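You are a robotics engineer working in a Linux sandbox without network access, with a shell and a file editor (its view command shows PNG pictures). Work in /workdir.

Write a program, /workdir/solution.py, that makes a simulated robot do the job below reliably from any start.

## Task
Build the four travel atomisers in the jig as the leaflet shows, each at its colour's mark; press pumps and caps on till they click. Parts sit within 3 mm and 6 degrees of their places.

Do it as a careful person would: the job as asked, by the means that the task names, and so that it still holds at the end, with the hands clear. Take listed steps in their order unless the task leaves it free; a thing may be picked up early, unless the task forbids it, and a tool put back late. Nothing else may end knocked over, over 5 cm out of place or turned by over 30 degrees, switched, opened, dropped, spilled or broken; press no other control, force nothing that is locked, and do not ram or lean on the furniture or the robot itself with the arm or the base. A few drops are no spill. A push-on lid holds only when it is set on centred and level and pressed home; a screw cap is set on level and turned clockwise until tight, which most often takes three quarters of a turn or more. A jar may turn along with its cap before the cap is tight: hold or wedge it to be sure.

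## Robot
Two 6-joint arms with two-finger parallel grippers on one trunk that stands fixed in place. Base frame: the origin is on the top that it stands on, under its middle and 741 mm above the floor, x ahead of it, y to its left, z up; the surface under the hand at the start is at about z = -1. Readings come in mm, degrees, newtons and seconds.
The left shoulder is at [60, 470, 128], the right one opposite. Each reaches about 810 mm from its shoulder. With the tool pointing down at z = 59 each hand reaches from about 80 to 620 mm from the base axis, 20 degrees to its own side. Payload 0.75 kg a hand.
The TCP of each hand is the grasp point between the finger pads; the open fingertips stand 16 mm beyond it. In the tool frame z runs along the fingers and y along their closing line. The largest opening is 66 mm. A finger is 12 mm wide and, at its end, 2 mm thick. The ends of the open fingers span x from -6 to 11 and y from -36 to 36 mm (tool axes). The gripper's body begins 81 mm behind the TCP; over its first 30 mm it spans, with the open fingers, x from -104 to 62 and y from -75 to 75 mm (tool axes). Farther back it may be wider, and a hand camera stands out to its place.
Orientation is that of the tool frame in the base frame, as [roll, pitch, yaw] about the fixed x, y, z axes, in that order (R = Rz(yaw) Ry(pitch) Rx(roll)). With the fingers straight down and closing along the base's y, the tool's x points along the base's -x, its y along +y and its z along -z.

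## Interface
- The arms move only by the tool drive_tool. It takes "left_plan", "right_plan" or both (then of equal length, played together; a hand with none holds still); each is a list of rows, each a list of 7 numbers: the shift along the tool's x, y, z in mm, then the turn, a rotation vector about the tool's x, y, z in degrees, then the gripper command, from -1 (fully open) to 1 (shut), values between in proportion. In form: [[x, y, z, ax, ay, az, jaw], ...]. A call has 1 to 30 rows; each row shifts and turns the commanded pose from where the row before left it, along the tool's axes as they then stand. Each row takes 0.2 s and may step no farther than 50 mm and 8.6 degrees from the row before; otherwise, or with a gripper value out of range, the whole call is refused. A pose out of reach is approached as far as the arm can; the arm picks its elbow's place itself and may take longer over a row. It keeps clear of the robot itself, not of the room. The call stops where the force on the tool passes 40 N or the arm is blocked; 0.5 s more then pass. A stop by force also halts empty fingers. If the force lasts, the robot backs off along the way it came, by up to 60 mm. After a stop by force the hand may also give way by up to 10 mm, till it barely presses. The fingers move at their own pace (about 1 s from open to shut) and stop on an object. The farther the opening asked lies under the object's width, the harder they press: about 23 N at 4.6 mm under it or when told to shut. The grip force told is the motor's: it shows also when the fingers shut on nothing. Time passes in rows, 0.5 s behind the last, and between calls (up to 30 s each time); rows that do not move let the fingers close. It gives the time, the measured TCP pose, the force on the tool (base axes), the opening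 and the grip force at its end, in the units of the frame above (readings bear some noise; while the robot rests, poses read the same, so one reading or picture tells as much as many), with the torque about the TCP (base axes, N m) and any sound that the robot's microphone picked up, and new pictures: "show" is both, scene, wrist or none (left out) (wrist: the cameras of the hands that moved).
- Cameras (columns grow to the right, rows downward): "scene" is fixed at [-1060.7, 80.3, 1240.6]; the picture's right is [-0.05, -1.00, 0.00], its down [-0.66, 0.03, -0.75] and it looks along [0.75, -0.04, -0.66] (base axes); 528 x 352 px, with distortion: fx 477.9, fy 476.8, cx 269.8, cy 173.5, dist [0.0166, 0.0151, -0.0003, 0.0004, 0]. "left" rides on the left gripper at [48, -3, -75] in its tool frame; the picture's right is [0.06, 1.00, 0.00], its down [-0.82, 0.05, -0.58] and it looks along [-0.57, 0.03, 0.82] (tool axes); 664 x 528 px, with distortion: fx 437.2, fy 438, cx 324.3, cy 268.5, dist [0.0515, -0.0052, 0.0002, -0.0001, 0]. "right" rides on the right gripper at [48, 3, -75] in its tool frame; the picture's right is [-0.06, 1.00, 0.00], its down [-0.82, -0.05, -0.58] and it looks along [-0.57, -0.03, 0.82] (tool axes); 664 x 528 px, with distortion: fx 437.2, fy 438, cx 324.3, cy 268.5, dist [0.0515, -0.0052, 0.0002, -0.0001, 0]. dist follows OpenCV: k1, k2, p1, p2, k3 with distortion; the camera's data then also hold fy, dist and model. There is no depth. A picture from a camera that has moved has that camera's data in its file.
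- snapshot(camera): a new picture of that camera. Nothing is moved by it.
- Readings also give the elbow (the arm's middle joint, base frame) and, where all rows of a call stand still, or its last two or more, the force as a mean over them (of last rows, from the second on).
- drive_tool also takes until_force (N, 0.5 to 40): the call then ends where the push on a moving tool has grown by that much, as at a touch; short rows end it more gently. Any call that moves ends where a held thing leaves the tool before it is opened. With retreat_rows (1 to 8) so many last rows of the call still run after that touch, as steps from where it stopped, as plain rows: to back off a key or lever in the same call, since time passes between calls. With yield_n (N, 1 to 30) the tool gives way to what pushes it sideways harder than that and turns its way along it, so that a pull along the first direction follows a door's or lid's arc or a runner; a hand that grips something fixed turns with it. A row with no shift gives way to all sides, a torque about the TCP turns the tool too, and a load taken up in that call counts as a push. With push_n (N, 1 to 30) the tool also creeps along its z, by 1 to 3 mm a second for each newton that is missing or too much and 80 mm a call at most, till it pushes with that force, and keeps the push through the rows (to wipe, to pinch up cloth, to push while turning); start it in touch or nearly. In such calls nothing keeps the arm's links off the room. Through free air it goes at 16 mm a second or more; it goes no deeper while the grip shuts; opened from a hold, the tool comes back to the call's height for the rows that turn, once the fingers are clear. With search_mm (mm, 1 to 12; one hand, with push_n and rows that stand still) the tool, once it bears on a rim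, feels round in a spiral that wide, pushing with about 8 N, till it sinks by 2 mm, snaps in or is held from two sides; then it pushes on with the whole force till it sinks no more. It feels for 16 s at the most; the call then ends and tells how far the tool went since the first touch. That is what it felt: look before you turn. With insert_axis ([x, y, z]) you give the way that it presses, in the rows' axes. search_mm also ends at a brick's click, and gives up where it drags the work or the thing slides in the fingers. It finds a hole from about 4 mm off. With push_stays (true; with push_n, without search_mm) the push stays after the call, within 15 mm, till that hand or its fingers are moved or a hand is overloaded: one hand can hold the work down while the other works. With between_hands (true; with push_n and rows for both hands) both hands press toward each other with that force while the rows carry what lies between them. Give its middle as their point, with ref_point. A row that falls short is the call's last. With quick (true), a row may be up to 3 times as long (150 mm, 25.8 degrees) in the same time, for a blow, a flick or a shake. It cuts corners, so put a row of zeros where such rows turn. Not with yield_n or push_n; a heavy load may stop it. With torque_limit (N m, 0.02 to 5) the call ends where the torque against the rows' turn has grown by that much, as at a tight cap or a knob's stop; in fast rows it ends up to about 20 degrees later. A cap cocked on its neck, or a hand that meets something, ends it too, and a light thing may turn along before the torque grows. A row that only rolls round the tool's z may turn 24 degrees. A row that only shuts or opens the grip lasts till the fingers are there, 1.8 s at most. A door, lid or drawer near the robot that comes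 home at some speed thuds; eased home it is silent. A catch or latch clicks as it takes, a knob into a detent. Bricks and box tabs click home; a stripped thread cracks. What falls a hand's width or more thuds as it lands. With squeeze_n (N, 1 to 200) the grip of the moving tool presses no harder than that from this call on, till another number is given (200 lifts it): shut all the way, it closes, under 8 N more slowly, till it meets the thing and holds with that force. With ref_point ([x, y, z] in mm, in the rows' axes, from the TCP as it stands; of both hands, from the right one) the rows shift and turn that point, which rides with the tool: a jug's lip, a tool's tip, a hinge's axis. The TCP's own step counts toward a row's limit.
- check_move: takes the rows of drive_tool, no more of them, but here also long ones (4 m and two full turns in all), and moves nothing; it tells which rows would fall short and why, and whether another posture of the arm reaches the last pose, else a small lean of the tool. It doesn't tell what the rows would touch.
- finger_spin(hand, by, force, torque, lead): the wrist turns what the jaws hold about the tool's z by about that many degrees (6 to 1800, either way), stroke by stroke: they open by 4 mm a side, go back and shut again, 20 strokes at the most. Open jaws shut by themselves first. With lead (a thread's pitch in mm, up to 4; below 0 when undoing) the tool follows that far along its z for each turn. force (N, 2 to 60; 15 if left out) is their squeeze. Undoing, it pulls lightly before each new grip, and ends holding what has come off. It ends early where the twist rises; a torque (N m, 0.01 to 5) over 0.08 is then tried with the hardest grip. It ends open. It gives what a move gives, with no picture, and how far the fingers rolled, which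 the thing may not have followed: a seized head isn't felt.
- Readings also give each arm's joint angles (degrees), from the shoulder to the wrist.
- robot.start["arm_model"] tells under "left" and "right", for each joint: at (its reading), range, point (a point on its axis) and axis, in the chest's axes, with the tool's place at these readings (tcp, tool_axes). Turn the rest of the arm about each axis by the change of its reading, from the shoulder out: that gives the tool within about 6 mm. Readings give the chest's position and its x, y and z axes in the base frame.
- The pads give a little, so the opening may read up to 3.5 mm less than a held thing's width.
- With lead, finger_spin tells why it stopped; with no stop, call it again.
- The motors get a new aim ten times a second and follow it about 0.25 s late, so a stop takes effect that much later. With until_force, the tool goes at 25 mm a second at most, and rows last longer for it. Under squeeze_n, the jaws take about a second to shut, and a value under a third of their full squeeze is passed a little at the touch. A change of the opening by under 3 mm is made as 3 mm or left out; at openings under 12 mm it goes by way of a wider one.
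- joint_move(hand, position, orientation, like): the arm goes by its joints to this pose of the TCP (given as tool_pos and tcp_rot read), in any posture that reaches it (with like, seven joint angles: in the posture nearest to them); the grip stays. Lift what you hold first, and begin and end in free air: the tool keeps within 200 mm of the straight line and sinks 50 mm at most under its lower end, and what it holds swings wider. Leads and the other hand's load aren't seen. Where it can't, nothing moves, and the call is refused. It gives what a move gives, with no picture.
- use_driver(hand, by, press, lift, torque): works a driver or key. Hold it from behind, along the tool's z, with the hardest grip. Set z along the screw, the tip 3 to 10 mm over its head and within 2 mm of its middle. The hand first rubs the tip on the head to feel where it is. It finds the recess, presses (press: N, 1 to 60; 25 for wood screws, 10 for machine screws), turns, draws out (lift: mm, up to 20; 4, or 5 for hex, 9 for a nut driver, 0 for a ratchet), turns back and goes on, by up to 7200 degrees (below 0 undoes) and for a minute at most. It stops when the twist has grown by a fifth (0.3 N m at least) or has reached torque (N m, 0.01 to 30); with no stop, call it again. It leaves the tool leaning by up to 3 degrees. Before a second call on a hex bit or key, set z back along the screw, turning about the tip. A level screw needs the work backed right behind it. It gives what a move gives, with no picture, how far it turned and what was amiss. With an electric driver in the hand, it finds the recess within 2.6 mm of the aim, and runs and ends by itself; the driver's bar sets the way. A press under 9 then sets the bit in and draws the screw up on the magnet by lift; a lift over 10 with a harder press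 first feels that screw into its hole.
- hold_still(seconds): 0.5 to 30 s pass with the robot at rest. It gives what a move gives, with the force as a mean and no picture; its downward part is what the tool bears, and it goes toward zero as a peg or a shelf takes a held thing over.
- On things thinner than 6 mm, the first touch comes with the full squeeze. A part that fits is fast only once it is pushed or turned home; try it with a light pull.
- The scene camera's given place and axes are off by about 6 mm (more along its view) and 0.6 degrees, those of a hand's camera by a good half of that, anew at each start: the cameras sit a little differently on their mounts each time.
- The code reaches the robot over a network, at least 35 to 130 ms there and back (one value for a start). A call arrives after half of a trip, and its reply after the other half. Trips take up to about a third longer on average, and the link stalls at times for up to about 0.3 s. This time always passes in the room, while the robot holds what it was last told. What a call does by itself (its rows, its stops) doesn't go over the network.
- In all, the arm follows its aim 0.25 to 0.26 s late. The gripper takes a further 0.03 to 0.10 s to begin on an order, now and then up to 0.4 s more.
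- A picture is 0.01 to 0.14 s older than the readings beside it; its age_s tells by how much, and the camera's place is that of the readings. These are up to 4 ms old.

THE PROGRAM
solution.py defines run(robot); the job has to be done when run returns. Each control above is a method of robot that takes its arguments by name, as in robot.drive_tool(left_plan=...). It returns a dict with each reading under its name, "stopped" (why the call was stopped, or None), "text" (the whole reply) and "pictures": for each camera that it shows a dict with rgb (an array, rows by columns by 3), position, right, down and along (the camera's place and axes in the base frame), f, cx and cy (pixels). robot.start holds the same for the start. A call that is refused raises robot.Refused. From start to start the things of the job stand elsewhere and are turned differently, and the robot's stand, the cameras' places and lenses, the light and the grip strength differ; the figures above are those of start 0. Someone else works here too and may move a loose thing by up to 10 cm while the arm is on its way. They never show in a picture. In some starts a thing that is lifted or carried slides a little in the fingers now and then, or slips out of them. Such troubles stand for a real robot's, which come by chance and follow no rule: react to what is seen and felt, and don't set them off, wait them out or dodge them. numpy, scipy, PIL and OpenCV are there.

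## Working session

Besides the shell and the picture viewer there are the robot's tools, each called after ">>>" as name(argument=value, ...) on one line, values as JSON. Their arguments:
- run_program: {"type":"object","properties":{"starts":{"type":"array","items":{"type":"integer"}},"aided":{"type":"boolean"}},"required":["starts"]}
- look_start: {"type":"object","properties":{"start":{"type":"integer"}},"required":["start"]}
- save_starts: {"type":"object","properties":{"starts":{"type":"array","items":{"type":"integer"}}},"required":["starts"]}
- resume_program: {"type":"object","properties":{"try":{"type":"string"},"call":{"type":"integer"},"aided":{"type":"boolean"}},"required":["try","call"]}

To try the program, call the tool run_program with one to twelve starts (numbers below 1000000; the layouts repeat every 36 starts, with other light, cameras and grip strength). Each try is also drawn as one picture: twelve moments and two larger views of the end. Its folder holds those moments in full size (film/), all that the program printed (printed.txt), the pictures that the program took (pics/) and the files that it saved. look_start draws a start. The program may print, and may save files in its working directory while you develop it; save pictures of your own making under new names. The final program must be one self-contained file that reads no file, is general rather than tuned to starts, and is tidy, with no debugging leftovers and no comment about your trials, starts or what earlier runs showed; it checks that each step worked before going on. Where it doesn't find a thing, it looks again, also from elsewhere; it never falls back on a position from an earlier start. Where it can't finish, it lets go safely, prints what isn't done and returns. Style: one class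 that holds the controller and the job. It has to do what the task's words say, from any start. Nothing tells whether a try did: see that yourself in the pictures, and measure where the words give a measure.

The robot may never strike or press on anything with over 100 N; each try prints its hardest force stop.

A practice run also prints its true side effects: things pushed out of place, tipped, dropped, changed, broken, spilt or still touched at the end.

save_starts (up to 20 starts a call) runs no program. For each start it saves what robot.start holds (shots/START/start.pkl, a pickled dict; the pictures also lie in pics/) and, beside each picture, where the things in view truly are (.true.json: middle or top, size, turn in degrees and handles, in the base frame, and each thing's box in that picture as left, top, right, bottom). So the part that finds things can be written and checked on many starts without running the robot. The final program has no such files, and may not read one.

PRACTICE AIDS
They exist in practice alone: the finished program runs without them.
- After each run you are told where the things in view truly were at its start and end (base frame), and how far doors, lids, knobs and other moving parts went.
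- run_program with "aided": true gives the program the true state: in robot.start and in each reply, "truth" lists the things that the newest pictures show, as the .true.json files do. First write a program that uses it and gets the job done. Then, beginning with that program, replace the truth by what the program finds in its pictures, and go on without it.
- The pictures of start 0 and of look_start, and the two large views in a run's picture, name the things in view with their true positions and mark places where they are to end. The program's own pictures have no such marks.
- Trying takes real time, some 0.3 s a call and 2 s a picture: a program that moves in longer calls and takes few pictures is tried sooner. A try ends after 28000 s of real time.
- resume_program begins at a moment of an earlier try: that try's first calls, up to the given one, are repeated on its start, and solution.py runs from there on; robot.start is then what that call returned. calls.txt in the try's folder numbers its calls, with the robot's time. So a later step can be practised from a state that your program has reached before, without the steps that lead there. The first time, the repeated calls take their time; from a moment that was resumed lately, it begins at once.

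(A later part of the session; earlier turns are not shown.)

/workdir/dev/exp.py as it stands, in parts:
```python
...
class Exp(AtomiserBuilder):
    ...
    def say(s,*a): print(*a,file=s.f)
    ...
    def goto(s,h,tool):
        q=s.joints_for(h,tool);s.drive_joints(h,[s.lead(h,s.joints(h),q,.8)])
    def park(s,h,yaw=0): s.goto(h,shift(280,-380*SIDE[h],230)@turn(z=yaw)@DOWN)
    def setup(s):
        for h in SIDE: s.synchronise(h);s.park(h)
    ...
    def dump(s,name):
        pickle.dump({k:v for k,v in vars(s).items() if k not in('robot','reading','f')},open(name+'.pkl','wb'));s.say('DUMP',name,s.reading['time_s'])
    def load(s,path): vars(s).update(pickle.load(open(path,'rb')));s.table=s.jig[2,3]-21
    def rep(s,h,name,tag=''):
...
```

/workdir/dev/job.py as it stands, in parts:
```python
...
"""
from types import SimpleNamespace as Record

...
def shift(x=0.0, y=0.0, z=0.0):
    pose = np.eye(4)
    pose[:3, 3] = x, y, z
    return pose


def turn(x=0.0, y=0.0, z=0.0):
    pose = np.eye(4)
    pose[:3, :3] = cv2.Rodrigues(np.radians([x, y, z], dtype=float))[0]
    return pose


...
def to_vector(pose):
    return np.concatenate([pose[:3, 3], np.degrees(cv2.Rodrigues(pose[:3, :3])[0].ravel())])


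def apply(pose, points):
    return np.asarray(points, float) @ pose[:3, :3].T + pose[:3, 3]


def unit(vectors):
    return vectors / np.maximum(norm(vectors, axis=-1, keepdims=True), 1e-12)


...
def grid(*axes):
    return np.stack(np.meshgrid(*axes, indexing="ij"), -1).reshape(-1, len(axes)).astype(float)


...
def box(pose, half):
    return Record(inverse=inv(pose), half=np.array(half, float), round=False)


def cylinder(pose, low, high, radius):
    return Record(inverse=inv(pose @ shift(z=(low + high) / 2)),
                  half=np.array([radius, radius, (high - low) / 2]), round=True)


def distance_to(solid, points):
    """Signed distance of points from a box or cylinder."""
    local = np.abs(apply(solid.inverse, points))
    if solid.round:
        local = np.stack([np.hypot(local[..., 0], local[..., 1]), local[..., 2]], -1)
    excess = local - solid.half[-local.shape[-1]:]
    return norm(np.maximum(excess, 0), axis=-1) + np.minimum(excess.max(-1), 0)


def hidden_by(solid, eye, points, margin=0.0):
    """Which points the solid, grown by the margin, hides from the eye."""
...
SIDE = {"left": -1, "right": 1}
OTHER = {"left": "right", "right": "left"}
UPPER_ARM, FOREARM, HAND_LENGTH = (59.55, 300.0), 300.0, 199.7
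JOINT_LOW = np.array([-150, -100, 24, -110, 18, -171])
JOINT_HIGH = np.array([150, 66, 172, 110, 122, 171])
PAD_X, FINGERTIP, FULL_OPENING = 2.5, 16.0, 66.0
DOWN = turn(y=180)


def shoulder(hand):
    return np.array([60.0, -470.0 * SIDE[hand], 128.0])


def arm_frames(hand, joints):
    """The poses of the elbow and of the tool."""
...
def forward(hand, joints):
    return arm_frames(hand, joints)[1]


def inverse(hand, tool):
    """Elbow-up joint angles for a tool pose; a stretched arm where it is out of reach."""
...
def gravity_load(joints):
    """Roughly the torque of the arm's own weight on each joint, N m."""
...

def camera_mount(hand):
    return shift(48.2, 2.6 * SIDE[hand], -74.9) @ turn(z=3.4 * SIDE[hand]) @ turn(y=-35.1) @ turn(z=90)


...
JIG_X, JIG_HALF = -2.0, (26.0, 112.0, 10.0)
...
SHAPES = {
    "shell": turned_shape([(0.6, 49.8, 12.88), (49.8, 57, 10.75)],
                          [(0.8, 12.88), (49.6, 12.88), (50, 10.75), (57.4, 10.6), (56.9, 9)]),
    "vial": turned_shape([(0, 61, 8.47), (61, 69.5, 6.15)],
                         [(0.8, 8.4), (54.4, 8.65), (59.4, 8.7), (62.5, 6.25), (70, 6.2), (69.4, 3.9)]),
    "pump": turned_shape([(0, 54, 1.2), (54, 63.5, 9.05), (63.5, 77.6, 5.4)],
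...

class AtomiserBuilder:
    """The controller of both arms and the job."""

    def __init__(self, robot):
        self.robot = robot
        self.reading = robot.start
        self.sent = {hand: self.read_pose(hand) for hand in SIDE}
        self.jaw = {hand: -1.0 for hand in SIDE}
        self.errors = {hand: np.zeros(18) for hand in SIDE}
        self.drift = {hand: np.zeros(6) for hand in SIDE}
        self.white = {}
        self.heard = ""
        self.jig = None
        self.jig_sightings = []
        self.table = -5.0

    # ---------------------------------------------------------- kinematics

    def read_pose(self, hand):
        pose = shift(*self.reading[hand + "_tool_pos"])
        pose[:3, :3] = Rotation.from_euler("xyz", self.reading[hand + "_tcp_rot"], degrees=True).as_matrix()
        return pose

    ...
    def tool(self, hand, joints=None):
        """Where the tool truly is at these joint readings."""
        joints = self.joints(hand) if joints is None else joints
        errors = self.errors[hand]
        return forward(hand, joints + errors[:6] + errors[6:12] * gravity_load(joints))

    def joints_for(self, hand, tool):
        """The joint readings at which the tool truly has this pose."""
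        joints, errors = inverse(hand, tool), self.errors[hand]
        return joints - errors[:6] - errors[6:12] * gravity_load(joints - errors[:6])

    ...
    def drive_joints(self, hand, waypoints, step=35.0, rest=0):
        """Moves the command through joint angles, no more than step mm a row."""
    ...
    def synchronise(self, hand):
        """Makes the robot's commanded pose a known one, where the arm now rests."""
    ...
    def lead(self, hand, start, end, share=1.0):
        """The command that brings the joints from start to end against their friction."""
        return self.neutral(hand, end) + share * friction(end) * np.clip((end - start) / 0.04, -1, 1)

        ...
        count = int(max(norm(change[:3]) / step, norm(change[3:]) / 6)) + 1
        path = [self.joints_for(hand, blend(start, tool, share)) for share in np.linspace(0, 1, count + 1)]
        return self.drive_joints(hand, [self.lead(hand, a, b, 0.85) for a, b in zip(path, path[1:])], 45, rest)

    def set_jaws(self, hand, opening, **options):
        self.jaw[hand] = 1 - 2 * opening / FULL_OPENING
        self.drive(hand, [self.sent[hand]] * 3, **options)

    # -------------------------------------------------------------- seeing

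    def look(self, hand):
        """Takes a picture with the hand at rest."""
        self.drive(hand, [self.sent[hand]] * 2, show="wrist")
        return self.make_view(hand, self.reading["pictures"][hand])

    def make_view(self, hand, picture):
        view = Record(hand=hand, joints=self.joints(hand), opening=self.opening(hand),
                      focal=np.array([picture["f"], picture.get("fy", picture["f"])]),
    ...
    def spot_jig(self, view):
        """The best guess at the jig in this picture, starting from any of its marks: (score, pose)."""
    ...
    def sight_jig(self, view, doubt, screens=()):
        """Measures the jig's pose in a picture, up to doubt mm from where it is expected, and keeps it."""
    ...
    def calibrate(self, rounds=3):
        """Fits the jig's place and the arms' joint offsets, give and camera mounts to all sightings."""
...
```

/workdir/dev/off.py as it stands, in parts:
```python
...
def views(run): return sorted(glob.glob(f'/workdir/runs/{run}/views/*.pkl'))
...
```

View /tmp/m.png

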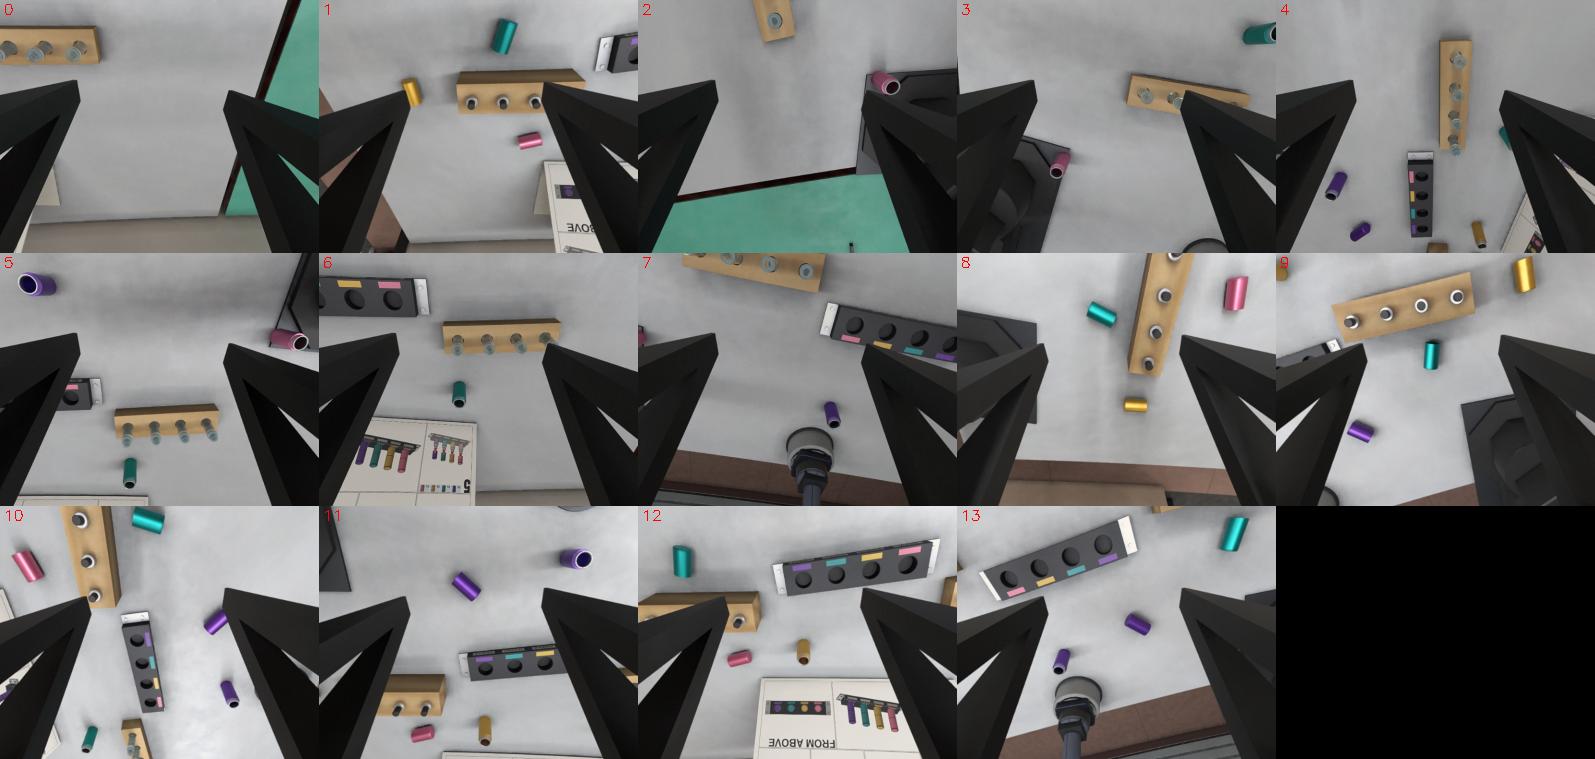

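```bash
cd /workdir && python - <<'E'
s=open('dev/job.py').read()
s=s.replace('''def distance_to(solid, points):
    """Signed distance of points from a box or cylinder."""
    local = np.abs(apply(solid.inverse, points))
    if solid.round:
        local = np.stack([np.hypot(local[..., 0], local[..., 1]), local[..., 2]], -1)
    excess = local - solid.half[-local.shape[-1]:]
    return norm(np.maximum(excess, 0), axis=-1) + np.minimum(excess.max(-1), 0)
''','''def placed(solids, pose):
    return [Record(inverse=solid.inverse @ inv(pose), half=solid.half, round=solid.round) for solid in solids]


def distance_to(solids, points):
    """Signed distance of each point from the nearest of these boxes and cylinders."""
    inverses = np.array([solid.inverse for solid in solids])
    local = np.abs(inverses[:, :3, :3] @ points.T + inverses[:, :3, 3:])
    rounds = np.array([solid.round for solid in solids])
    local[rounds, 0] = np.hypot(local[rounds, 0], local[rounds, 1])
    local[rounds, 1] = 0
    excess = local - np.array([solid.half for solid in solids])[..., None]
    return (norm(np.maximum(excess, 0), axis=1) + np.minimum(excess.max(1), 0)).min(0)
''')
s=s.replace("JOINT_LOW = np.array([-150, -100, 24, -110, 18, -171])\nJOINT_HIGH = np.array([150, 66, 172, 110, 122, 171])","JOINT_LOW = np.array([-150, -100, 46, -110, 18, -171])\nJOINT_HIGH = np.array([150, 66, 168, 110, 120, 171])")
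s=s.replace('''def camera_mount(hand):''','''def within_limits(joints):
    return (joints > JOINT_LOW).all() and (joints < JOINT_HIGH).all()


@lru_cache(maxsize=None)
def hand_balls(opening):
    """Balls (x, y, z, radius) that cover the hand, in the tool's frame."""
    balls = [(52, 0, -83, 18), (35, 0, -98, 18), (-86, -10, -117, 31), (-86, 10, -117, 31), (-52, 0, -120, 28),
             (0, 0, -125, 44), (0, 0, -165, 42), (0, 0, -200, 44)]
    balls += [(x, y, -88, 20) for x, y in grid([-11, 11], np.linspace(-60, 60, 6))]
    for back in (1, 5, 10, 16, 24, 34, 46, 60, 74):
        radius, width = 1 + 0.127 * back, 6 + 0.32 * back
        balls += [(PAD_X + x * (width - radius), y * (opening / 2 + 0.07 * back + radius), FINGERTIP - back, radius)
                  for x, y in grid([-1, 0, 1], [-1, 1])]
    return np.array(balls, float)


def camera_mount(hand):''')
s=s.replace("from types import","from functools import lru_cache\nfrom itertools import islice\nfrom types import")
s=s.replace('''        self.table = -5.0
''','''        self.table = -5.0
        self.views = []
        self.parts = []
        self.fixtures = {}
        self.load = {hand: None for hand in SIDE}
        self.active = None
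        self.random = np.random.default_rng(0)
''')
s=s.replace('''    # -------------------------------------------------------------- seeing
''','''    # ---------------------------------------------------- keeping clear

    def obstacles(self, without=()):
        """Solids for all that is known on the table, and for the room that what isn't found yet may take."""
        solids = [cylinder(shift(), -20, 100, 48), cylinder(shift(), 100, 900, 26)]
        for hand in SIDE:
            base = shift(*shoulder(hand)[:2])
            solids += [cylinder(base, -20, 75, 82), cylinder(base, 75, 165, 62)]
        for name, pose in self.fixtures.items():
            solids += placed(SHAPES[name].solids, pose)
        for part in self.parts:
            if part.pose is not None and not any(part is other for other in without):
                solids += placed(SHAPES[part.kind].solids, part.pose)
        if self.jig is not None:
            solids.append(box(self.jig @ shift(JIG_X, 0, -9), JIG_HALF))
            solids.append(box(self.jig @ shift(JIG_X, 0, -17), (24, 132, 4)))
        if "leaflet" not in self.fixtures:
            solids += [box(shift(720, 0, 0), (300, 450, 270)), box(shift(650, 0, 0), (300, 450, 150))]
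        return solids

    def clearance(self, hand, postures, solids, opening=FULL_OPENING, load=None):
        """The room between the solids and the forearm, hand and load, for each posture."""
        balls = hand_balls(round(opening))
        if load is not None:
            balls = np.vstack([balls] + [[*apply(load.held, [0, 0, height]), radius]
                                         for low, high, radius in SHAPES[load.part.kind].sections
                                         for height in np.linspace(low + radius / 2, high - radius / 2, 4)])
        centres = []
        for joints in postures:
            elbow, tool = arm_frames(hand, self.true_joints(hand, joints))
            centres += [apply(tool, balls[:, :3]), elbow[:3, 3] + np.outer(np.arange(0, 300, 50), elbow[:3, 2])]
        radii = np.append(balls[:, 3], np.full(6, 42))
        return (distance_to(solids, np.vstack(centres)).reshape(len(postures), -1) - radii).min(1)

    def raised(self, hand, joints, height):
        return np.clip(inverse(hand, shift(z=height) @ forward(hand, joints)), JOINT_LOW, JOINT_HIGH)

    def route(self, hand, start, end):
        """Joint waypoints from start to end with the most room round the hand."""
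        floor = self.table + (0 if self.parts and all(part.pose is not None for part in self.loose()) else 75)
        solids = self.obstacles() + [box(shift(z=floor - 50), (2000, 2000, 50))]
        load = self.load[hand]
        opening = max(self.opening(hand), (1 - self.jaw[hand]) * FULL_OPENING / 2)
        ends = np.array([forward(hand, joints)[:3, 3] for joints in (start, end)])
        room_at_ends = self.clearance(hand, [start, end], solids, opening, load)

        def shortfall(waypoints):
            path = np.vstack([np.linspace(a, b, int(np.abs((b - a) / [2, 2, 2, 4, 4, 8]).max()) + 2)
                              for a, b in zip([start] + waypoints, waypoints)])
            places = np.array([forward(hand, joints)[:3, 3] for joints in path])
            wanted = (room_at_ends - 3 + 0.15 * norm(places[:, None, :2] - ends[:, :2], axis=-1)).min(1)
            return (np.minimum(wanted, 25) - self.clearance(hand, path, solids, opening, load)).max()

        def candidates():
            yield [end]
            for height in (40, 90):
                yield [self.raised(hand, start, height), self.raised(hand, end, height), end]
            for spread in np.linspace(0, 1, 40):
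                hub = (start + end) / 2 * [1, 0, 0, 0.5, 0, 1] + [0, -25, 100, 0, 85, 0]
                hub = np.clip(hub + spread * self.random.normal(size=6) * [30, 15, 15, 25, 25, 50], JOINT_LOW, JOINT_HIGH)
                first, last = self.random.uniform(0, 110, 2)
                yield [self.raised(hand, start, first), hub, self.raised(hand, end, last), end]

        tried = []
        for waypoints in candidates():
            tried.append((shortfall(waypoints), waypoints))
            if tried[-1][0] <= 0:
                break
        return min(tried, key=lambda each: each[0])[1]

    def travel(self, hand, joints):
        """Brings the arm to a posture through free air, with the other arm out of the way."""
        if self.active == OTHER[hand]:
            self.park(self.active)
        self.active = hand
        for _ in range(3):
            for waypoint in self.route(hand, self.joints(hand), joints):
                start = self.joints(hand)
                path = [self.lead(hand, start, start + share * (waypoint - start), 0.8) for share in (0.02, 1)]
                if not self.drive_joints(hand, path):
                    break
            else:
                return
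        raise Setback("the %s arm is blocked" % hand)

    def park(self, hand):
        self.travel(hand, PARKED)
        self.active = None

    def loose(self):
        """The parts that no hand holds."""
        return [part for part in self.parts if not any(load and load.part is part for load in self.load.values())]

    def vantages(self, hand, point, distance, lowest):
        """Postures, in random order, from which the hand's camera has the point in clear view."""
        solids = self.obstacles()
        screens = [solid for solid in solids if distance_to([solid], point[None])[0] > 3]
        for _ in range(2500):
            rotation = (turn(z=self.random.uniform(-180, 180)) @ turn(y=self.random.uniform(-40, 30))
                        @ turn(x=self.random.normal() * 10) @ DOWN)
            eye = point - apply(rotation @ turn(y=-18), [0, 0, distance * self.random.uniform(0.9, 1.1)])
            tool = shift(*(eye - apply(rotation, camera_mount(hand)[:3, 3]))) @ rotation
            joints = self.joints_for(hand, tool)
            if (within_limits(joints) and tool[2, 3] > self.table + lowest
                    and self.clearance(hand, [joints], solids)[0] > 22
                    and not any(hidden_by(solid, eye, point[None], 2)[0] for solid in screens)):
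                yield Record(hand=hand, joints=joints, sight=unit(point - eye))

    def look_at(self, point, distance, hands=SIDE, lowest=120, cost=None):
        """Goes to the handiest vantage of a point and takes a picture; None where there is no vantage."""
        point = np.array(point, float)

        def effort(vantage):
            change = np.abs((vantage.joints - self.joints(vantage.hand)) * [1, 1, 1, 0.7, 0.7, 0.5]).max()
            return (change + 60 * (vantage.hand != self.active)) / 100 + (cost(vantage) if cost else 0)

        options = [each for hand in hands for each in islice(self.vantages(hand, point, distance, lowest), 60)]
        if not options:
            return None
        best = min(options, key=effort)
        self.jaw[best.hand] = -1.0
        self.travel(best.hand, best.joints)
        return self.look(best.hand)

    # -------------------------------------------------------------- seeing
''')
s=s.replace('''        joints = self.joints(hand) if joints is None else joints
        errors = self.errors[hand]
        return forward(hand, joints + errors[:6] + errors[6:12] * gravity_load(joints))
''','''        return forward(hand, self.true_joints(hand, self.joints(hand) if joints is None else joints))

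    def true_joints(self, hand, joints):
        return joints + self.errors[hand][:6] + self.errors[hand][6:12] * gravity_load(joints)
''')
s=s.replace('''DOWN = turn(y=180)
''','''PARKED = np.array([-10.0, -30, 110, 0, 95, 0])
DOWN = turn(y=180)
''')
s=s.replace('''class AtomiserBuilder:''','''Setback = RuntimeError


class AtomiserBuilder:''')
s+='''
    def find_jig(self, hand):
        """Looks over the middle of the table until this hand's camera has measured the jig."""
        for x, y in grid([250, 150, 340], [30, 170, -120]):
            point = [x, y, self.table + 30] if self.jig is None else apply(self.jig, [0, 0, 10])
            view = self.look_at(point, 330, [hand], 200, lambda vantage: self.random.uniform(0, 0.5))
            if view is None:
                continue
            if self.jig is None:
                score, pose = self.spot_jig(view)
                self.jig = pose if score > 0.3 else None
            if self.jig is not None and self.sight_jig(view, 26):
                self.views.append(view)
                self.calibrate()
                return
            if not self.jig_sightings:
                self.jig = None
        raise Setback("the jig is not found")

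    def learn_arm(self, hand):
        """Views the jig from all round, which tells the errors of this arm's readings."""
        self.find_jig(hand)
        rolls = np.linspace(-150, 150, 10) * (-1 if self.joints(hand)[5] > 0 else 1)
        for number, roll in enumerate([*rolls, *rolls[::-1]]):
            wanted = np.array([25 * (-1) ** number, 75 + 30 * (-1) ** (number // 2), roll])
            view = self.look_at(apply(self.jig, [0, 20 * self.random.normal(), 6]), 210, [hand], 110,
                                lambda vantage: norm((vantage.joints[3:] - wanted) / [30, 30, 20]))
            if view is not None:
                self.views.append(view)
                if self.sight_jig(view, 16):
                    self.calibrate()
            if number >= 9 and sum(seen.view.hand == hand for seen in self.jig_sightings) >= 10:
                break
        self.calibrate(5)
'''
open('dev/job.py','w').write(s)
e=open('dev/exp.py').read()
e=e.replace("    def park(s,h,yaw=0): s.goto(h,shift(280,-380*SIDE[h],230)@turn(z=yaw)@DOWN)\n","").replace("def load(s,path)","def restore(s,path)")
open('dev/exp.py','w').write(e)
E
cat > solution.py <<'E'
import sys; sys.path.insert(0,'/workdir/dev')
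from exp import *
def run(robot):
    s=Exp(robot);t0=time.process_time()
    for h in SIDE:
        s.synchronise(h);s.drive_joints(h,[s.raised(h,s.joints(h),40)])
    s.park('right')
    for h in SIDE:
        s.learn_arm(h);s.say(h,len(s.views),len(s.jig_sightings),s.reading['time_s'],time.process_time()-t0)
        for x,y in [(100,90),(80,300),(260,480),(440,480),(300,280),(480,250),(470,70)]:
            v=s.look_at([x,-y*SIDE[h],0],360,[h],200,lambda v:1+v.sight[2]);s.say(x,y,v is not None)
    s.say(s.errors,to_vector(s.jig),np.array([norm(x.misfit) for x in s.jig_sightings]),time.process_time()-t0)
    s.views=[];s.dump('cal')
E
```

```text
(no output)
```

>>> run_program(starts=[1,2,3,4,6,12,13,14,15,17,18,19], aided=true)

```text
start 1: the program ran to its end; ended at 137 s after 86 calls; force stops 0; side effects: none; picture: runs/022_start1/film.png
truly, at the start (base frame, mm): glass vial middle [313.0, 274.0, 36.0], turned -82.0 degrees; gold shell middle [446.0, -130.0, 25.0], turned 146.0 degrees; glass vial middle [320.0, 227.0, 36.0], turned -82.0 degrees; teal shell middle [441.0, 144.0, 25.0], turned 67.0 degrees; glass vial middle [327.0, 179.0, 36.0], turned -82.0 degrees; purple shell middle [118.0, -2.0, 25.0], turned 96.0 degrees; glass vial middle [334.0, 132.0, 36.0], turned -82.0 degrees; spray pump middle [358.0, -234.0, 41.0], turned -89.0 degrees; pink cap middle [476.0, -266.0, 9.0], turned -129.0 degrees; spray pump middle [358.0, -282.0, 41.0], turned -89.0 degrees; gold cap middle [367.0, -490.0, 9.0], turned -49.0 degrees; spray pump middle [359.0, -330.0, 41.0], turned -89.0 degrees; teal cap middle [277.0, -328.0, 9.0], turned -72.0 degrees; spray pump middle [360.0, -378.0, 41.0], turned -89.0 degrees; purple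 cap middle [158.0, -162.0, 9.0], turned 172.0 degrees; vial holder middle [324.0, 203.0, 10.0], turned -82.0 degrees
truly, at the end (base frame, mm): glass vial middle [313.0, 274.0, 36.0], turned -82.0 degrees; gold shell middle [446.0, -130.0, 25.0], turned 146.0 degrees; glass vial middle [320.0, 227.0, 36.0], turned -82.0 degrees; teal shell middle [441.0, 144.0, 25.0], turned 67.0 degrees; glass vial middle [327.0, 179.0, 36.0], turned -82.0 degrees; purple shell middle [118.0, -2.0, 25.0], turned 96.0 degrees; glass vial middle [334.0, 132.0, 36.0], turned -82.0 degrees; pink cap middle [476.0, -266.0, 9.0], turned -129.0 degrees; spray pump middle [359.0, -330.0, 41.0], turned -89.0 degrees; teal cap middle [277.0, -328.0, 9.0], turned -72.0 degrees; purple cap middle [158.0, -162.0, 9.0], turned 172.0 degrees; pump holder middle [359.0, -306.0, 26.0], turned -89.0 degrees; leaflet middle [632.0, -17.0, 129.0], turned -90.0 degrees; vial holder middle [324.0, 203.0, 10.0], turned -82.0 degrees

start 2: the program crashed; ended at 169 s after 103 calls; force stops 1, the hardest at 40 N; side effects: none; picture: runs/022_start2/film.png
truly, at the start (base frame, mm): pink shell middle [171.0, 359.0, 28.0], turned 7.0 degrees; glass vial middle [236.0, 349.0, 39.0], turned -79.0 degrees; gold shell middle [91.0, 194.0, 28.0], turned 154.0 degrees; glass vial middle [245.0, 302.0, 39.0], turned -79.0 degrees; teal shell middle [117.0, 331.0, 28.0], turned 6.0 degrees; glass vial middle [254.0, 255.0, 39.0], turned -79.0 degrees; purple shell middle [94.0, 105.0, 28.0], turned 179.0 degrees; glass vial middle [263.0, 208.0, 39.0], turned -79.0 degrees; spray pump middle [329.0, -140.0, 44.0], turned -67.0 degrees; pink cap middle [2.0, -236.0, 12.0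], turned -65.0 degrees; spray pump middle [348.0, -184.0, 44.0], turned -67.0 degrees; gold cap middle [163.0, -275.0, 12.0], turned -168.0 degrees; spray pump middle [367.0, -228.0, 44.0], turned -67.0 degrees; teal cap middle [169.0, -175.0, 12.0], turned -105.0 degrees; spray pump middle [386.0, -272.0, 44.0], turned -67.0 degrees; purple cap middle [332.0, -56.0, 12.0], turned 79.0 degrees
truly, at the end (base frame, mm): pink shell middle [171.0, 359.0, 28.0], turned 7.0 degrees; glass vial middle [236.0, 349.0, 39.0], turned -79.0 degrees; gold shell middle [91.0, 194.0, 28.0], turned 154.0 degrees; glass vial middle [245.0, 302.0, 39.0], turned -79.0 degrees; teal shell middle [117.0, 331.0, 28.0], turned 6.0 degrees; glass vial middle [254.0, 255.0, 39.0], turned -79.0 degrees; purple shell middle [94.0, 105.0, 28.0], turned 179.0 degrees; glass vial middle [263.0, 208.0, 39.0], turned -79.0 degrees; spray pump middle [329.0, -140.0, 44.0], turned -67.0 degrees; pink cap middle [2.0, -236.0, 12.0], turned -65.0 degrees; spray pump middle [348.0, -184.0, 44.0], turned -67.0 degrees; gold cap middle [163.0, -275.0, 12.0], turned -168.0 degrees; spray pump middle [367.0, -228.0, 44.0], turned -67.0 degrees; teal cap middle [169.0, -175.0, 12.0], turned -105.0 degrees; spray pump middle [386.0, -272.0, 44.0], turned -67.0 degrees; purple cap middle [332.0, -56.0, 12.0], turned 79.0 degrees
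Traceback (most recent call last):
  File "solution.py", line 9, in run
    s.learn_arm(h);s.say(h,len(s.views),len(s.jig_sightings),s.reading['time_s'],time.process_time()-t0)
    ~~~~~~~~~~~^^^
  File "/workdir/dev/job.py", line 806, in learn_arm
    self.find_jig(hand)
    ~~~~~~~~~~~~~^^^^^^
  File "/workdir/dev/job.py", line 802, in find_jig
    raise Setback("the jig is not found")
RuntimeError: the jig is not found

start 3: the program ran to its end; ended at 153 s after 87 calls; force stops 0; side effects: none; picture: runs/022_start3/film.png
truly, at the start (base frame, mm): pink shell middle [204.0, 130.0, 24.0], turned 119.0 degrees; glass vial middle [332.0, 345.0, 35.0], turned -128.0 degrees; gold shell middle [294.0, -68.0, 24.0], turned -66.0 degrees; glass vial middle [303.0, 307.0, 35.0], turned -128.0 degrees; teal shell middle [355.0, -36.0, 24.0], turned -122.0 degrees; glass vial middle [274.0, 269.0, 35.0], turned -128.0 degrees; purple shell middle [441.0, 413.0, 24.0], turned -102.0 degrees; glass vial middle [244.0, 231.0, 35.0], turned -128.0 degrees; spray pump middle [296.0, -157.0, 40.0], turned -98.0 degrees; pink cap middle [188.0, -13.0, 8.0], turned -2.0 degrees; spray pump middle [289.0, -204.0, 40.0], turned -98.0 degrees; gold cap middle [71.0, -144.0, 8.0], turned 17.0 degrees; spray pump middle [283.0, -252.0, 40.0], turned -98.0 degrees; teal cap middle [168.0, 68.0, 8.0], turned -68.0 degrees; spray pump middle [276.0, -300.0, 40.0], turned -98.0 degrees; purple cap middle [123.0, -271.0, 8.0], turned -4.0 degrees
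truly, at the end (base frame, mm): pink shell middle [204.0, 130.0, 24.0], turned 119.0 degrees; glass vial middle [332.0, 345.0, 35.0], turned -128.0 degrees; gold shell middle [294.0, -68.0, 24.0], turned -66.0 degrees; glass vial middle [303.0, 307.0, 35.0], turned -128.0 degrees; teal shell middle [355.0, -36.0, 24.0], turned -122.0 degrees; glass vial middle [274.0, 269.0, 35.0], turned -128.0 degrees; purple shell middle [441.0, 413.0, 24.0], turned -102.0 degrees; glass vial middle [244.0, 231.0, 35.0], turned -128.0 degrees; spray pump middle [296.0, -157.0, 40.0], turned -98.0 degrees; pink cap middle [188.0, -13.0, 8.0], turned -2.0 degrees; spray pump middle [289.0, -204.0, 40.0], turned -98.0 degrees; gold cap middle [71.0, -144.0, 8.0], turned 17.0 degrees; spray pump middle [283.0, -252.0, 40.0], turned -98.0 degrees; teal cap middle [168.0, 68.0, 8.0], turned -68.0 degrees; spray pump middle [276.0, -300.0, 40.0], turned -98.0 degrees; purple cap middle [123.0, -271.0, 8.0], turned -4.0 degrees

start 4: the program ran to its end; ended at 154 s after 91 calls; force stops 0; side effects: none; picture: runs/022_start4/film.png
truly, at the start (base frame, mm): pink shell middle [337.0, 134.0, 26.0], turned 163.0 degrees; glass vial middle [408.0, 260.0, 37.0], turned -75.0 degrees; gold shell middle [347.0, -95.0, 26.0], turned 42.0 degrees; glass vial middle [420.0, 214.0, 37.0], turned -75.0 degrees; teal shell middle [114.0, 322.0, 26.0], turned -159.0 degrees; glass vial middle [432.0, 168.0, 37.0], turned -75.0 degrees; purple shell middle [428.0, 5.0, 26.0], turned 95.0 degrees; glass vial middle [445.0, 121.0, 37.0], turned -75.0 degrees; spray pump middle [448.0, -207.0, 42.0], turned -84.0 degrees; pink cap middle [333.0, -190.0, 10.0], turned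 131.0 degrees; spray pump middle [453.0, -254.0, 42.0], turned -84.0 degrees; gold cap middle [306.0, -341.0, 10.0], turned -60.0 degrees; spray pump middle [458.0, -302.0, 42.0], turned -84.0 degrees; teal cap middle [367.0, 26.0, 10.0], turned -55.0 degrees; spray pump middle [463.0, -350.0, 42.0], turned -84.0 degrees; purple cap middle [209.0, -429.0, 10.0], turned 83.0 degrees
truly, at the end (base frame, mm): pink shell middle [337.0, 134.0, 26.0], turned 163.0 degrees; glass vial middle [408.0, 260.0, 37.0], turned -75.0 degrees; gold shell middle [347.0, -95.0, 26.0], turned 42.0 degrees; glass vial middle [420.0, 214.0, 37.0], turned -75.0 degrees; teal shell middle [114.0, 322.0, 26.0], turned -159.0 degrees; glass vial middle [432.0, 168.0, 37.0], turned -75.0 degrees; purple shell middle [428.0, 5.0, 26.0], turned 95.0 degrees; glass vial middle [445.0, 121.0, 37.0], turned -75.0 degrees; spray pump middle [448.0, -207.0, 42.0], turned -84.0 degrees; pink cap middle [333.0, -190.0, 10.0], turned 131.0 degrees; spray pump middle [453.0, -254.0, 42.0], turned -84.0 degrees; gold cap middle [306.0, -341.0, 10.0], turned -60.0 degrees; spray pump middle [458.0, -302.0, 42.0], turned -84.0 degrees; teal cap middle [367.0, 26.0, 10.0], turned -55.0 degrees; spray pump middle [463.0, -350.0, 42.0], turned -84.0 degrees; purple cap middle [209.0, -429.0, 10.0], turned 83.0 degrees

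start 6: the program crashed; ended at 191 s after 116 calls; force stops 3, the hardest at 40 N; side effects: none; picture: runs/022_start6/film.png
truly, at the start (base frame, mm): pink shell middle [198.0, 272.0, 28.0], turned -117.0 degrees; glass vial middle [298.0, 414.0, 39.0], turned -95.0 degrees; gold shell middle [94.0, 298.0, 28.0], turned 21.0 degrees; glass vial middle [294.0, 367.0, 39.0], turned -95.0 degrees; teal shell middle [140.0, 129.0, 28.0], turned 78.0 degrees; glass vial middle [290.0, 319.0, 39.0], turned -95.0 degrees; purple shell middle [458.0, 256.0, 28.0], turned -56.0 degrees; glass vial middle [286.0, 271.0, 39.0], turned -95.0 degrees; pink cap middle [275.0, 112.0, 12.0], turned 42.0 degrees; spray pump middle [202.0, -201.0, 44.0], turned -86.0 degrees; gold cap middle [288.0, -297.0, 12.0], turned -40.0 degrees; spray pump middle [205.0, -249.0, 44.0], turned -86.0 degrees; teal cap middle [129.0, -235.0, 12.0], turned 135.0 degrees; spray pump middle [209.0, -297.0, 44.0], turned -86.0 degrees; purple cap middle [241.0, -430.0, 12.0], turned -103.0 degrees; vial holder middle [292.0, 343.0, 13.0], turned -95.0 degrees
truly, at the end (base frame, mm): pink shell middle [198.0, 272.0, 28.0], turned -117.0 degrees; gold shell middle [94.0, 298.0, 28.0], turned 21.0 degrees; glass vial middle [294.0, 367.0, 39.0], turned -95.0 degrees; teal shell middle [140.0, 129.0, 28.0], turned 78.0 degrees; glass vial middle [290.0, 319.0, 39.0], turned -95.0 degrees; purple shell middle [458.0, 256.0, 28.0], turned -56.0 degrees; glass vial middle [286.0, 271.0, 39.0], turned -95.0 degrees; pink cap middle [275.0, 112.0, 12.0], turned 42.0 degrees; spray pump middle [202.0, -201.0, 44.0], turned -86.0 degrees; gold cap middle [288.0, -297.0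, 12.0], turned -40.0 degrees; spray pump middle [205.0, -249.0, 44.0], turned -86.0 degrees; teal cap middle [129.0, -235.0, 12.0], turned 135.0 degrees; spray pump middle [209.0, -297.0, 44.0], turned -86.0 degrees; purple cap middle [241.0, -430.0, 12.0], turned -103.0 degrees; vial holder middle [292.0, 343.0, 13.0], turned -95.0 degrees
Traceback (most recent call last):
  File "solution.py", line 9, in run
    s.learn_arm(h);s.say(h,len(s.views),len(s.jig_sightings),s.reading['time_s'],time.process_time()-t0)
    ~~~~~~~~~~~^^^
  File "/workdir/dev/job.py", line 806, in learn_arm
    self.find_jig(hand)
    ~~~~~~~~~~~~~^^^^^^
  File "/workdir/dev/job.py", line 790, in find_jig
    view = self.look_at(point, 330, [hand], 200, lambda vantage: self.random.uniform(0, 0.5))
  File "/workdir/dev/job.py", line 522, in look_at
    self.travel(best.hand, best.joints)
    ~~~~~~~~~~~^^^^^^^^^^^^^^^^^^^^^^^^
  File "/workdir/dev/job.py", line 484, in travel
    raise Setback("the %s arm is blocked" % hand)
RuntimeError: the right arm is blocked

start 12: the program ran to its end; ended at 140 s after 88 calls; force stops 0; side effects: none; picture: runs/022_start12/film.png
truly, at the start (base frame, mm): pink shell middle [219.0, -15.0, 22.0], turned 89.0 degrees; glass vial middle [339.0, 307.0, 33.0], turned -85.0 degrees; gold shell middle [107.0, 329.0, 22.0], turned -36.0 degrees; glass vial middle [344.0, 259.0, 33.0], turned -85.0 degrees; teal shell middle [220.0, 185.0, 22.0], turned 86.0 degrees; glass vial middle [348.0, 212.0, 33.0], turned -85.0 degrees; purple shell middle [175.0, -125.0, 22.0], turned -56.0 degrees; glass vial middle [353.0, 164.0, 33.0], turned -85.0 degrees; spray pump middle [344.0, -240.0, 38.0], turned -100.0 degrees; pink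 cap middle [494.0, -332.0, 6.0], turned -106.0 degrees; spray pump middle [335.0, -287.0, 38.0], turned -100.0 degrees; gold cap middle [148.0, -215.0, 6.0], turned 68.0 degrees; spray pump middle [327.0, -335.0, 38.0], turned -100.0 degrees; teal cap middle [240.0, -156.0, 6.0], turned -130.0 degrees; spray pump middle [318.0, -382.0, 38.0], turned -100.0 degrees; purple cap middle [198.0, -289.0, 6.0], turned 25.0 degrees
truly, at the end (base frame, mm): pink shell middle [219.0, -15.0, 22.0], turned 89.0 degrees; glass vial middle [339.0, 307.0, 33.0], turned -85.0 degrees; gold shell middle [107.0, 329.0, 22.0], turned -36.0 degrees; glass vial middle [344.0, 259.0, 33.0], turned -85.0 degrees; teal shell middle [220.0, 185.0, 22.0], turned 86.0 degrees; glass vial middle [348.0, 212.0, 33.0], turned -85.0 degrees; purple shell middle [175.0, -125.0, 22.0], turned -56.0 degrees; glass vial middle [353.0, 164.0, 33.0], turned -85.0 degrees; spray pump middle [344.0, -240.0, 38.0], turned -100.0 degrees; pink cap middle [494.0, -332.0, 6.0], turned -106.0 degrees; spray pump middle [335.0, -287.0, 38.0], turned -100.0 degrees; gold cap middle [148.0, -215.0, 6.0], turned 68.0 degrees; spray pump middle [327.0, -335.0, 38.0], turned -100.0 degrees; teal cap middle [240.0, -156.0, 6.0], turned -130.0 degrees; spray pump middle [318.0, -382.0, 38.0], turned -100.0 degrees; purple cap middle [198.0, -289.0, 6.0], turned 25.0 degrees

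start 13: the program ran to its end; ended at 147 s after 91 calls; force stops 0; side effects: none; picture: runs/022_start13/film.png
truly, at the start (base frame, mm): pink shell middle [129.0, 315.0, 24.0], turned -157.0 degrees; glass vial middle [249.0, 408.0, 35.0], turned -70.0 degrees; gold shell middle [404.0, -72.0, 24.0], turned -155.0 degrees; glass vial middle [265.0, 363.0, 35.0], turned -70.0 degrees; teal shell middle [414.0, 216.0, 24.0], turned 10.0 degrees; glass vial middle [282.0, 318.0, 35.0], turned -70.0 degrees; purple shell middle [113.0, 207.0, 24.0], turned 132.0 degrees; glass vial middle [298.0, 273.0, 35.0], turned -70.0 degrees; spray pump middle [257.0, -109.0, 40.0], turned -85.0 degrees; pink cap middle [334.0, -369.0, 8.0], turned 73.0 degrees; spray pump middle [261.0, -157.0, 40.0], turned -85.0 degrees; gold cap middle [192.0, -189.0, 8.0], turned 70.0 degrees; spray pump middle [265.0, -205.0, 40.0], turned -85.0 degrees; teal cap middle [398.0, 114.0, 8.0], turned -172.0 degrees; spray pump middle [269.0, -253.0, 40.0], turned -85.0 degrees; purple cap middle [191.0, 4.0, 8.0], turned -26.0 degrees
truly, at the end (base frame, mm): pink shell middle [129.0, 315.0, 24.0], turned -157.0 degrees; glass vial middle [249.0, 408.0, 35.0], turned -70.0 degrees; gold shell middle [404.0, -72.0, 24.0], turned -155.0 degrees; glass vial middle [265.0, 363.0, 35.0], turned -70.0 degrees; teal shell middle [414.0, 216.0, 24.0], turned 10.0 degrees; glass vial middle [282.0, 318.0, 35.0], turned -70.0 degrees; purple shell middle [113.0, 207.0, 24.0], turned 132.0 degrees; glass vial middle [298.0, 273.0, 35.0], turned -70.0 degrees; spray pump middle [257.0, -109.0, 40.0], turned -85.0 degrees; pink cap middle [334.0, -369.0, 8.0], turned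 73.0 degrees; spray pump middle [261.0, -157.0, 40.0], turned -85.0 degrees; gold cap middle [192.0, -189.0, 8.0], turned 70.0 degrees; spray pump middle [265.0, -205.0, 40.0], turned -85.0 degrees; teal cap middle [398.0, 114.0, 8.0], turned -172.0 degrees; spray pump middle [269.0, -253.0, 40.0], turned -85.0 degrees; purple cap middle [191.0, 4.0, 8.0], turned -26.0 degrees

start 14: the program ran to its end; ended at 137 s after 86 calls; force stops 0; side effects: none; picture: runs/022_start14/film.png
truly, at the start (base frame, mm): pink shell middle [152.0, 99.0, 26.0], turned 134.0 degrees; glass vial middle [337.0, 263.0, 37.0], turned -115.0 degrees; gold shell middle [127.0, 286.0, 26.0], turned 34.0 degrees; glass vial middle [316.0, 220.0, 37.0], turned -115.0 degrees; teal shell middle [139.0, 221.0, 26.0], turned -22.0 degrees; glass vial middle [296.0, 176.0, 37.0], turned -115.0 degrees; purple shell middle [269.0, 362.0, 26.0], turned -129.0 degrees; glass vial middle [276.0, 133.0, 37.0], turned -115.0 degrees; spray pump middle [335.0, -225.0, 42.0], turned -101.0 degrees; pink cap middle [205.0, -231.0, 10.0], turned -1.0 degrees; spray pump middle [327.0, -272.0, 42.0], turned -101.0 degrees; gold cap middle [469.0, -169.0, 10.0], turned -28.0 degrees; spray pump middle [318.0, -319.0, 42.0], turned -101.0 degrees; teal cap middle [458.0, -44.0, 10.0], turned -78.0 degrees; spray pump middle [309.0, -366.0, 42.0], turned -101.0 degrees; purple cap middle [192.0, -62.0, 10.0], turned -150.0 degrees
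truly, at the end (base frame, mm): pink shell middle [152.0, 99.0, 26.0], turned 134.0 degrees; glass vial middle [337.0, 263.0, 37.0], turned -115.0 degrees; gold shell middle [127.0, 286.0, 26.0], turned 34.0 degrees; teal shell middle [139.0, 221.0, 26.0], turned -22.0 degrees; purple shell middle [269.0, 362.0, 26.0], turned -129.0 degrees; glass vial middle [276.0, 133.0, 37.0], turned -115.0 degrees; spray pump middle [335.0, -225.0, 42.0], turned -101.0 degrees; pink cap middle [205.0, -231.0, 10.0], turned -1.0 degrees; spray pump middle [327.0, -272.0, 42.0], turned -101.0 degrees; gold cap middle [469.0, -169.0, 10.0], turned -28.0 degrees; spray pump middle [318.0, -319.0, 42.0], turned -101.0 degrees; teal cap middle [458.0, -44.0, 10.0], turned -78.0 degrees; spray pump middle [309.0, -366.0, 42.0], turned -101.0 degrees; purple cap middle [192.0, -62.0, 10.0], turned -150.0 degrees; pump holder middle [322.0, -295.0, 27.0], turned -101.0 degrees; leaflet middle [626.0, -1.0, 130.0], turned -87.0 degrees

start 15: the program ran to its end; ended at 163 s after 101 calls; force stops 0; side effects: none; picture: runs/022_start15/film.png
truly, at the start (base frame, mm): pink shell middle [318.0, -36.0, 28.0], turned 76.0 degrees; glass vial middle [224.0, 341.0, 39.0], turned -39.0 degrees; gold shell middle [384.0, 88.0, 28.0], turned -61.0 degrees; glass vial middle [261.0, 311.0, 39.0], turned -39.0 degrees; teal shell middle [259.0, 77.0, 28.0], turned 30.0 degrees; glass vial middle [298.0, 280.0, 39.0], turned -39.0 degrees; purple shell middle [329.0, 39.0, 28.0], turned -28.0 degrees; glass vial middle [335.0, 250.0, 39.0], turned -39.0 degrees; spray pump middle [327.0, -148.0, 44.0], turned -51.0 degrees; pink cap middle [191.0, -151.0,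 12.0], turned -140.0 degrees; spray pump middle [357.0, -185.0, 44.0], turned -51.0 degrees; gold cap middle [247.0, -219.0, 12.0], turned 133.0 degrees; spray pump middle [388.0, -222.0, 44.0], turned -51.0 degrees; teal cap middle [97.0, 84.0, 12.0], turned -33.0 degrees; purple cap middle [94.0, -55.0, 12.0], turned 168.0 degrees; leaflet middle [535.0, 162.0, 132.0], turned -84.0 degrees
truly, at the end (base frame, mm): pink shell middle [318.0, -36.0, 28.0], turned 76.0 degrees; glass vial middle [224.0, 341.0, 39.0], turned -39.0 degrees; gold shell middle [384.0, 88.0, 28.0], turned -61.0 degrees; glass vial middle [261.0, 311.0, 39.0], turned -39.0 degrees; teal shell middle [259.0, 77.0, 28.0], turned 30.0 degrees; glass vial middle [298.0, 280.0, 39.0], turned -39.0 degrees; purple shell middle [329.0, 39.0, 28.0], turned -28.0 degrees; glass vial middle [335.0, 250.0, 39.0], turned -39.0 degrees; spray pump middle [327.0, -148.0, 44.0], turned -51.0 degrees; pink cap middle [191.0, -151.0, 12.0], turned -140.0 degrees; spray pump middle [357.0, -185.0, 44.0], turned -51.0 degrees; gold cap middle [247.0, -219.0, 12.0], turned 133.0 degrees; spray pump middle [388.0, -222.0, 44.0], turned -51.0 degrees; teal cap middle [97.0, 84.0, 12.0], turned -33.0 degrees; purple cap middle [94.0, -55.0, 12.0], turned 168.0 degrees; pump holder middle [373.0, -204.0, 29.0], turned -51.0 degrees

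start 17: the program ran to its end; ended at 149 s after 92 calls; force stops 0; side effects: none; picture: runs/022_start17/film.png
truly, at the start (base frame, mm): pink shell middle [170.0, 280.0, 29.0], turned -52.0 degrees; glass vial middle [284.0, 460.0, 40.0], turned -107.0 degrees; gold shell middle [144.0, 339.0, 29.0], turned 152.0 degrees; glass vial middle [270.0, 414.0, 40.0], turned -107.0 degrees; teal shell middle [71.0, 238.0, 29.0], turned 100.0 degrees; glass vial middle [256.0, 368.0, 40.0], turned -107.0 degrees; purple shell middle [329.0, 144.0, 29.0], turned 114.0 degrees; glass vial middle [242.0, 322.0, 40.0], turned -107.0 degrees; spray pump middle [292.0, -62.0, 45.0], turned -104.0 degrees; pink cap middle [247.0, 35.0, 13.0], turned -2.0 degrees; spray pump middle [280.0, -108.0, 45.0], turned -104.0 degrees; gold cap middle [125.0, -286.0, 13.0], turned -110.0 degrees; spray pump middle [269.0, -155.0, 45.0], turned -104.0 degrees; teal cap middle [89.0, -98.0, 13.0], turned 61.0 degrees; spray pump middle [257.0, -201.0, 45.0], turned -104.0 degrees; purple cap middle [41.0, -174.0, 13.0], turned 135.0 degrees
truly, at the end (base frame, mm): pink shell middle [170.0, 280.0, 29.0], turned -52.0 degrees; glass vial middle [284.0, 460.0, 40.0], turned -107.0 degrees; gold shell middle [144.0, 339.0, 29.0], turned 152.0 degrees; glass vial middle [270.0, 414.0, 40.0], turned -107.0 degrees; teal shell middle [71.0, 238.0, 29.0], turned 100.0 degrees; glass vial middle [256.0, 368.0, 40.0], turned -107.0 degrees; purple shell middle [329.0, 144.0, 29.0], turned 114.0 degrees; glass vial middle [242.0, 322.0, 40.0], turned -107.0 degrees; spray pump middle [292.0, -62.0, 45.0], turned -104.0 degrees; pink cap middle [247.0, 35.0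, 13.0], turned -2.0 degrees; spray pump middle [280.0, -108.0, 45.0], turned -104.0 degrees; gold cap middle [125.0, -286.0, 13.0], turned -110.0 degrees; spray pump middle [269.0, -155.0, 45.0], turned -104.0 degrees; teal cap middle [89.0, -98.0, 13.0], turned 61.0 degrees; spray pump middle [257.0, -201.0, 45.0], turned -104.0 degrees; purple cap middle [41.0, -174.0, 13.0], turned 135.0 degrees

start 18: the program ran to its end; ended at 160 s after 96 calls; force stops 0; side effects: none; picture: runs/022_start18/film.png
truly, at the start (base frame, mm): pink shell middle [138.0, 31.0, 28.0], turned 95.0 degrees; glass vial middle [174.0, 373.0, 39.0], turned -77.0 degrees; gold shell middle [370.0, 92.0, 28.0], turned 107.0 degrees; glass vial middle [184.0, 326.0, 39.0], turned -77.0 degrees; teal shell middle [305.0, 457.0, 28.0], turned 30.0 degrees; glass vial middle [195.0, 279.0, 39.0], turned -77.0 degrees; purple shell middle [360.0, -33.0, 28.0], turned -141.0 degrees; glass vial middle [206.0, 232.0, 39.0], turned -77.0 degrees; spray pump middle [299.0, -140.0, 44.0], turned -50.0 degrees; pink cap middle [435.0, -1.0, 12.0], turned -21.0 degrees; spray pump middle [329.0, -176.0, 44.0], turned -50.0 degrees; gold cap middle [225.0, 10.0, 12.0], turned 64.0 degrees; spray pump middle [360.0, -213.0, 44.0], turned -50.0 degrees; teal cap middle [188.0, -66.0, 12.0], turned 106.0 degrees; spray pump middle [391.0, -250.0, 44.0], turned -50.0 degrees; purple cap middle [276.0, -402.0, 12.0], turned 122.0 degrees
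truly, at the end (base frame, mm): pink shell middle [138.0, 31.0, 28.0], turned 95.0 degrees; glass vial middle [174.0, 373.0, 39.0], turned -77.0 degrees; gold shell middle [370.0, 92.0, 28.0], turned 107.0 degrees; glass vial middle [184.0, 326.0, 39.0], turned -77.0 degrees; teal shell middle [305.0, 457.0, 28.0], turned 30.0 degrees; glass vial middle [195.0, 279.0, 39.0], turned -77.0 degrees; purple shell middle [360.0, -33.0, 28.0], turned -141.0 degrees; glass vial middle [206.0, 232.0, 39.0], turned -77.0 degrees; spray pump middle [299.0, -140.0, 44.0], turned -50.0 degrees; pink cap middle [435.0, -1.0, 12.0], turned -21.0 degrees; spray pump middle [329.0, -176.0, 44.0], turned -50.0 degrees; gold cap middle [225.0, 10.0, 12.0], turned 64.0 degrees; spray pump middle [360.0, -213.0, 44.0], turned -50.0 degrees; teal cap middle [188.0, -66.0, 12.0], turned 106.0 degrees; spray pump middle [391.0, -250.0, 44.0], turned -50.0 degrees; purple cap middle [276.0, -402.0, 12.0], turned 122.0 degrees

start 19: the program ran to its end; ended at 156 s after 90 calls; force stops 0; side effects: none; picture: runs/022_start19/film.png
truly, at the start (base frame, mm): pink shell middle [282.0, 246.0, 28.0], turned 78.0 degrees; glass vial middle [375.0, 292.0, 39.0], turned -99.0 degrees; gold shell middle [442.0, 225.0, 28.0], turned -106.0 degrees; glass vial middle [368.0, 244.0, 39.0], turned -99.0 degrees; teal shell middle [421.0, 76.0, 28.0], turned -140.0 degrees; glass vial middle [361.0, 197.0, 39.0], turned -99.0 degrees; purple shell middle [262.0, 173.0, 28.0], turned 97.0 degrees; glass vial middle [353.0, 149.0, 39.0], turned -99.0 degrees; spray pump middle [278.0, -302.0, 44.0], turned -110.0 degrees; pink cap middle [116.0, -156.0, 12.0], turned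 -81.0 degrees; spray pump middle [262.0, -348.0, 44.0], turned -110.0 degrees; gold cap middle [352.0, -281.0, 12.0], turned -149.0 degrees; spray pump middle [246.0, -393.0, 44.0], turned -110.0 degrees; teal cap middle [56.0, -261.0, 12.0], turned 170.0 degrees; spray pump middle [229.0, -438.0, 44.0], turned -110.0 degrees; purple cap middle [160.0, -41.0, 12.0], turned 52.0 degrees
truly, at the end (base frame, mm): pink shell middle [282.0, 246.0, 28.0], turned 78.0 degrees; glass vial middle [375.0, 292.0, 39.0], turned -99.0 degrees; gold shell middle [442.0, 225.0, 28.0], turned -106.0 degrees; glass vial middle [368.0, 244.0, 39.0], turned -99.0 degrees; teal shell middle [421.0, 76.0, 28.0], turned -140.0 degrees; glass vial middle [361.0, 197.0, 39.0], turned -99.0 degrees; purple shell middle [262.0, 173.0, 28.0], turned 97.0 degrees; glass vial middle [353.0, 149.0, 39.0], turned -99.0 degrees; spray pump middle [278.0, -302.0, 44.0], turned -110.0 degrees; pink cap middle [116.0, -156.0, 12.0], turned -81.0 degrees; spray pump middle [262.0, -348.0, 44.0], turned -110.0 degrees; gold cap middle [352.0, -281.0, 12.0], turned -149.0 degrees; spray pump middle [246.0, -393.0, 44.0], turned -110.0 degrees; teal cap middle [56.0, -261.0, 12.0], turned 170.0 degrees; spray pump middle [229.0, -438.0, 44.0], turned -110.0 degrees; purple cap middle [160.0, -41.0, 12.0], turned 52.0 degrees
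```

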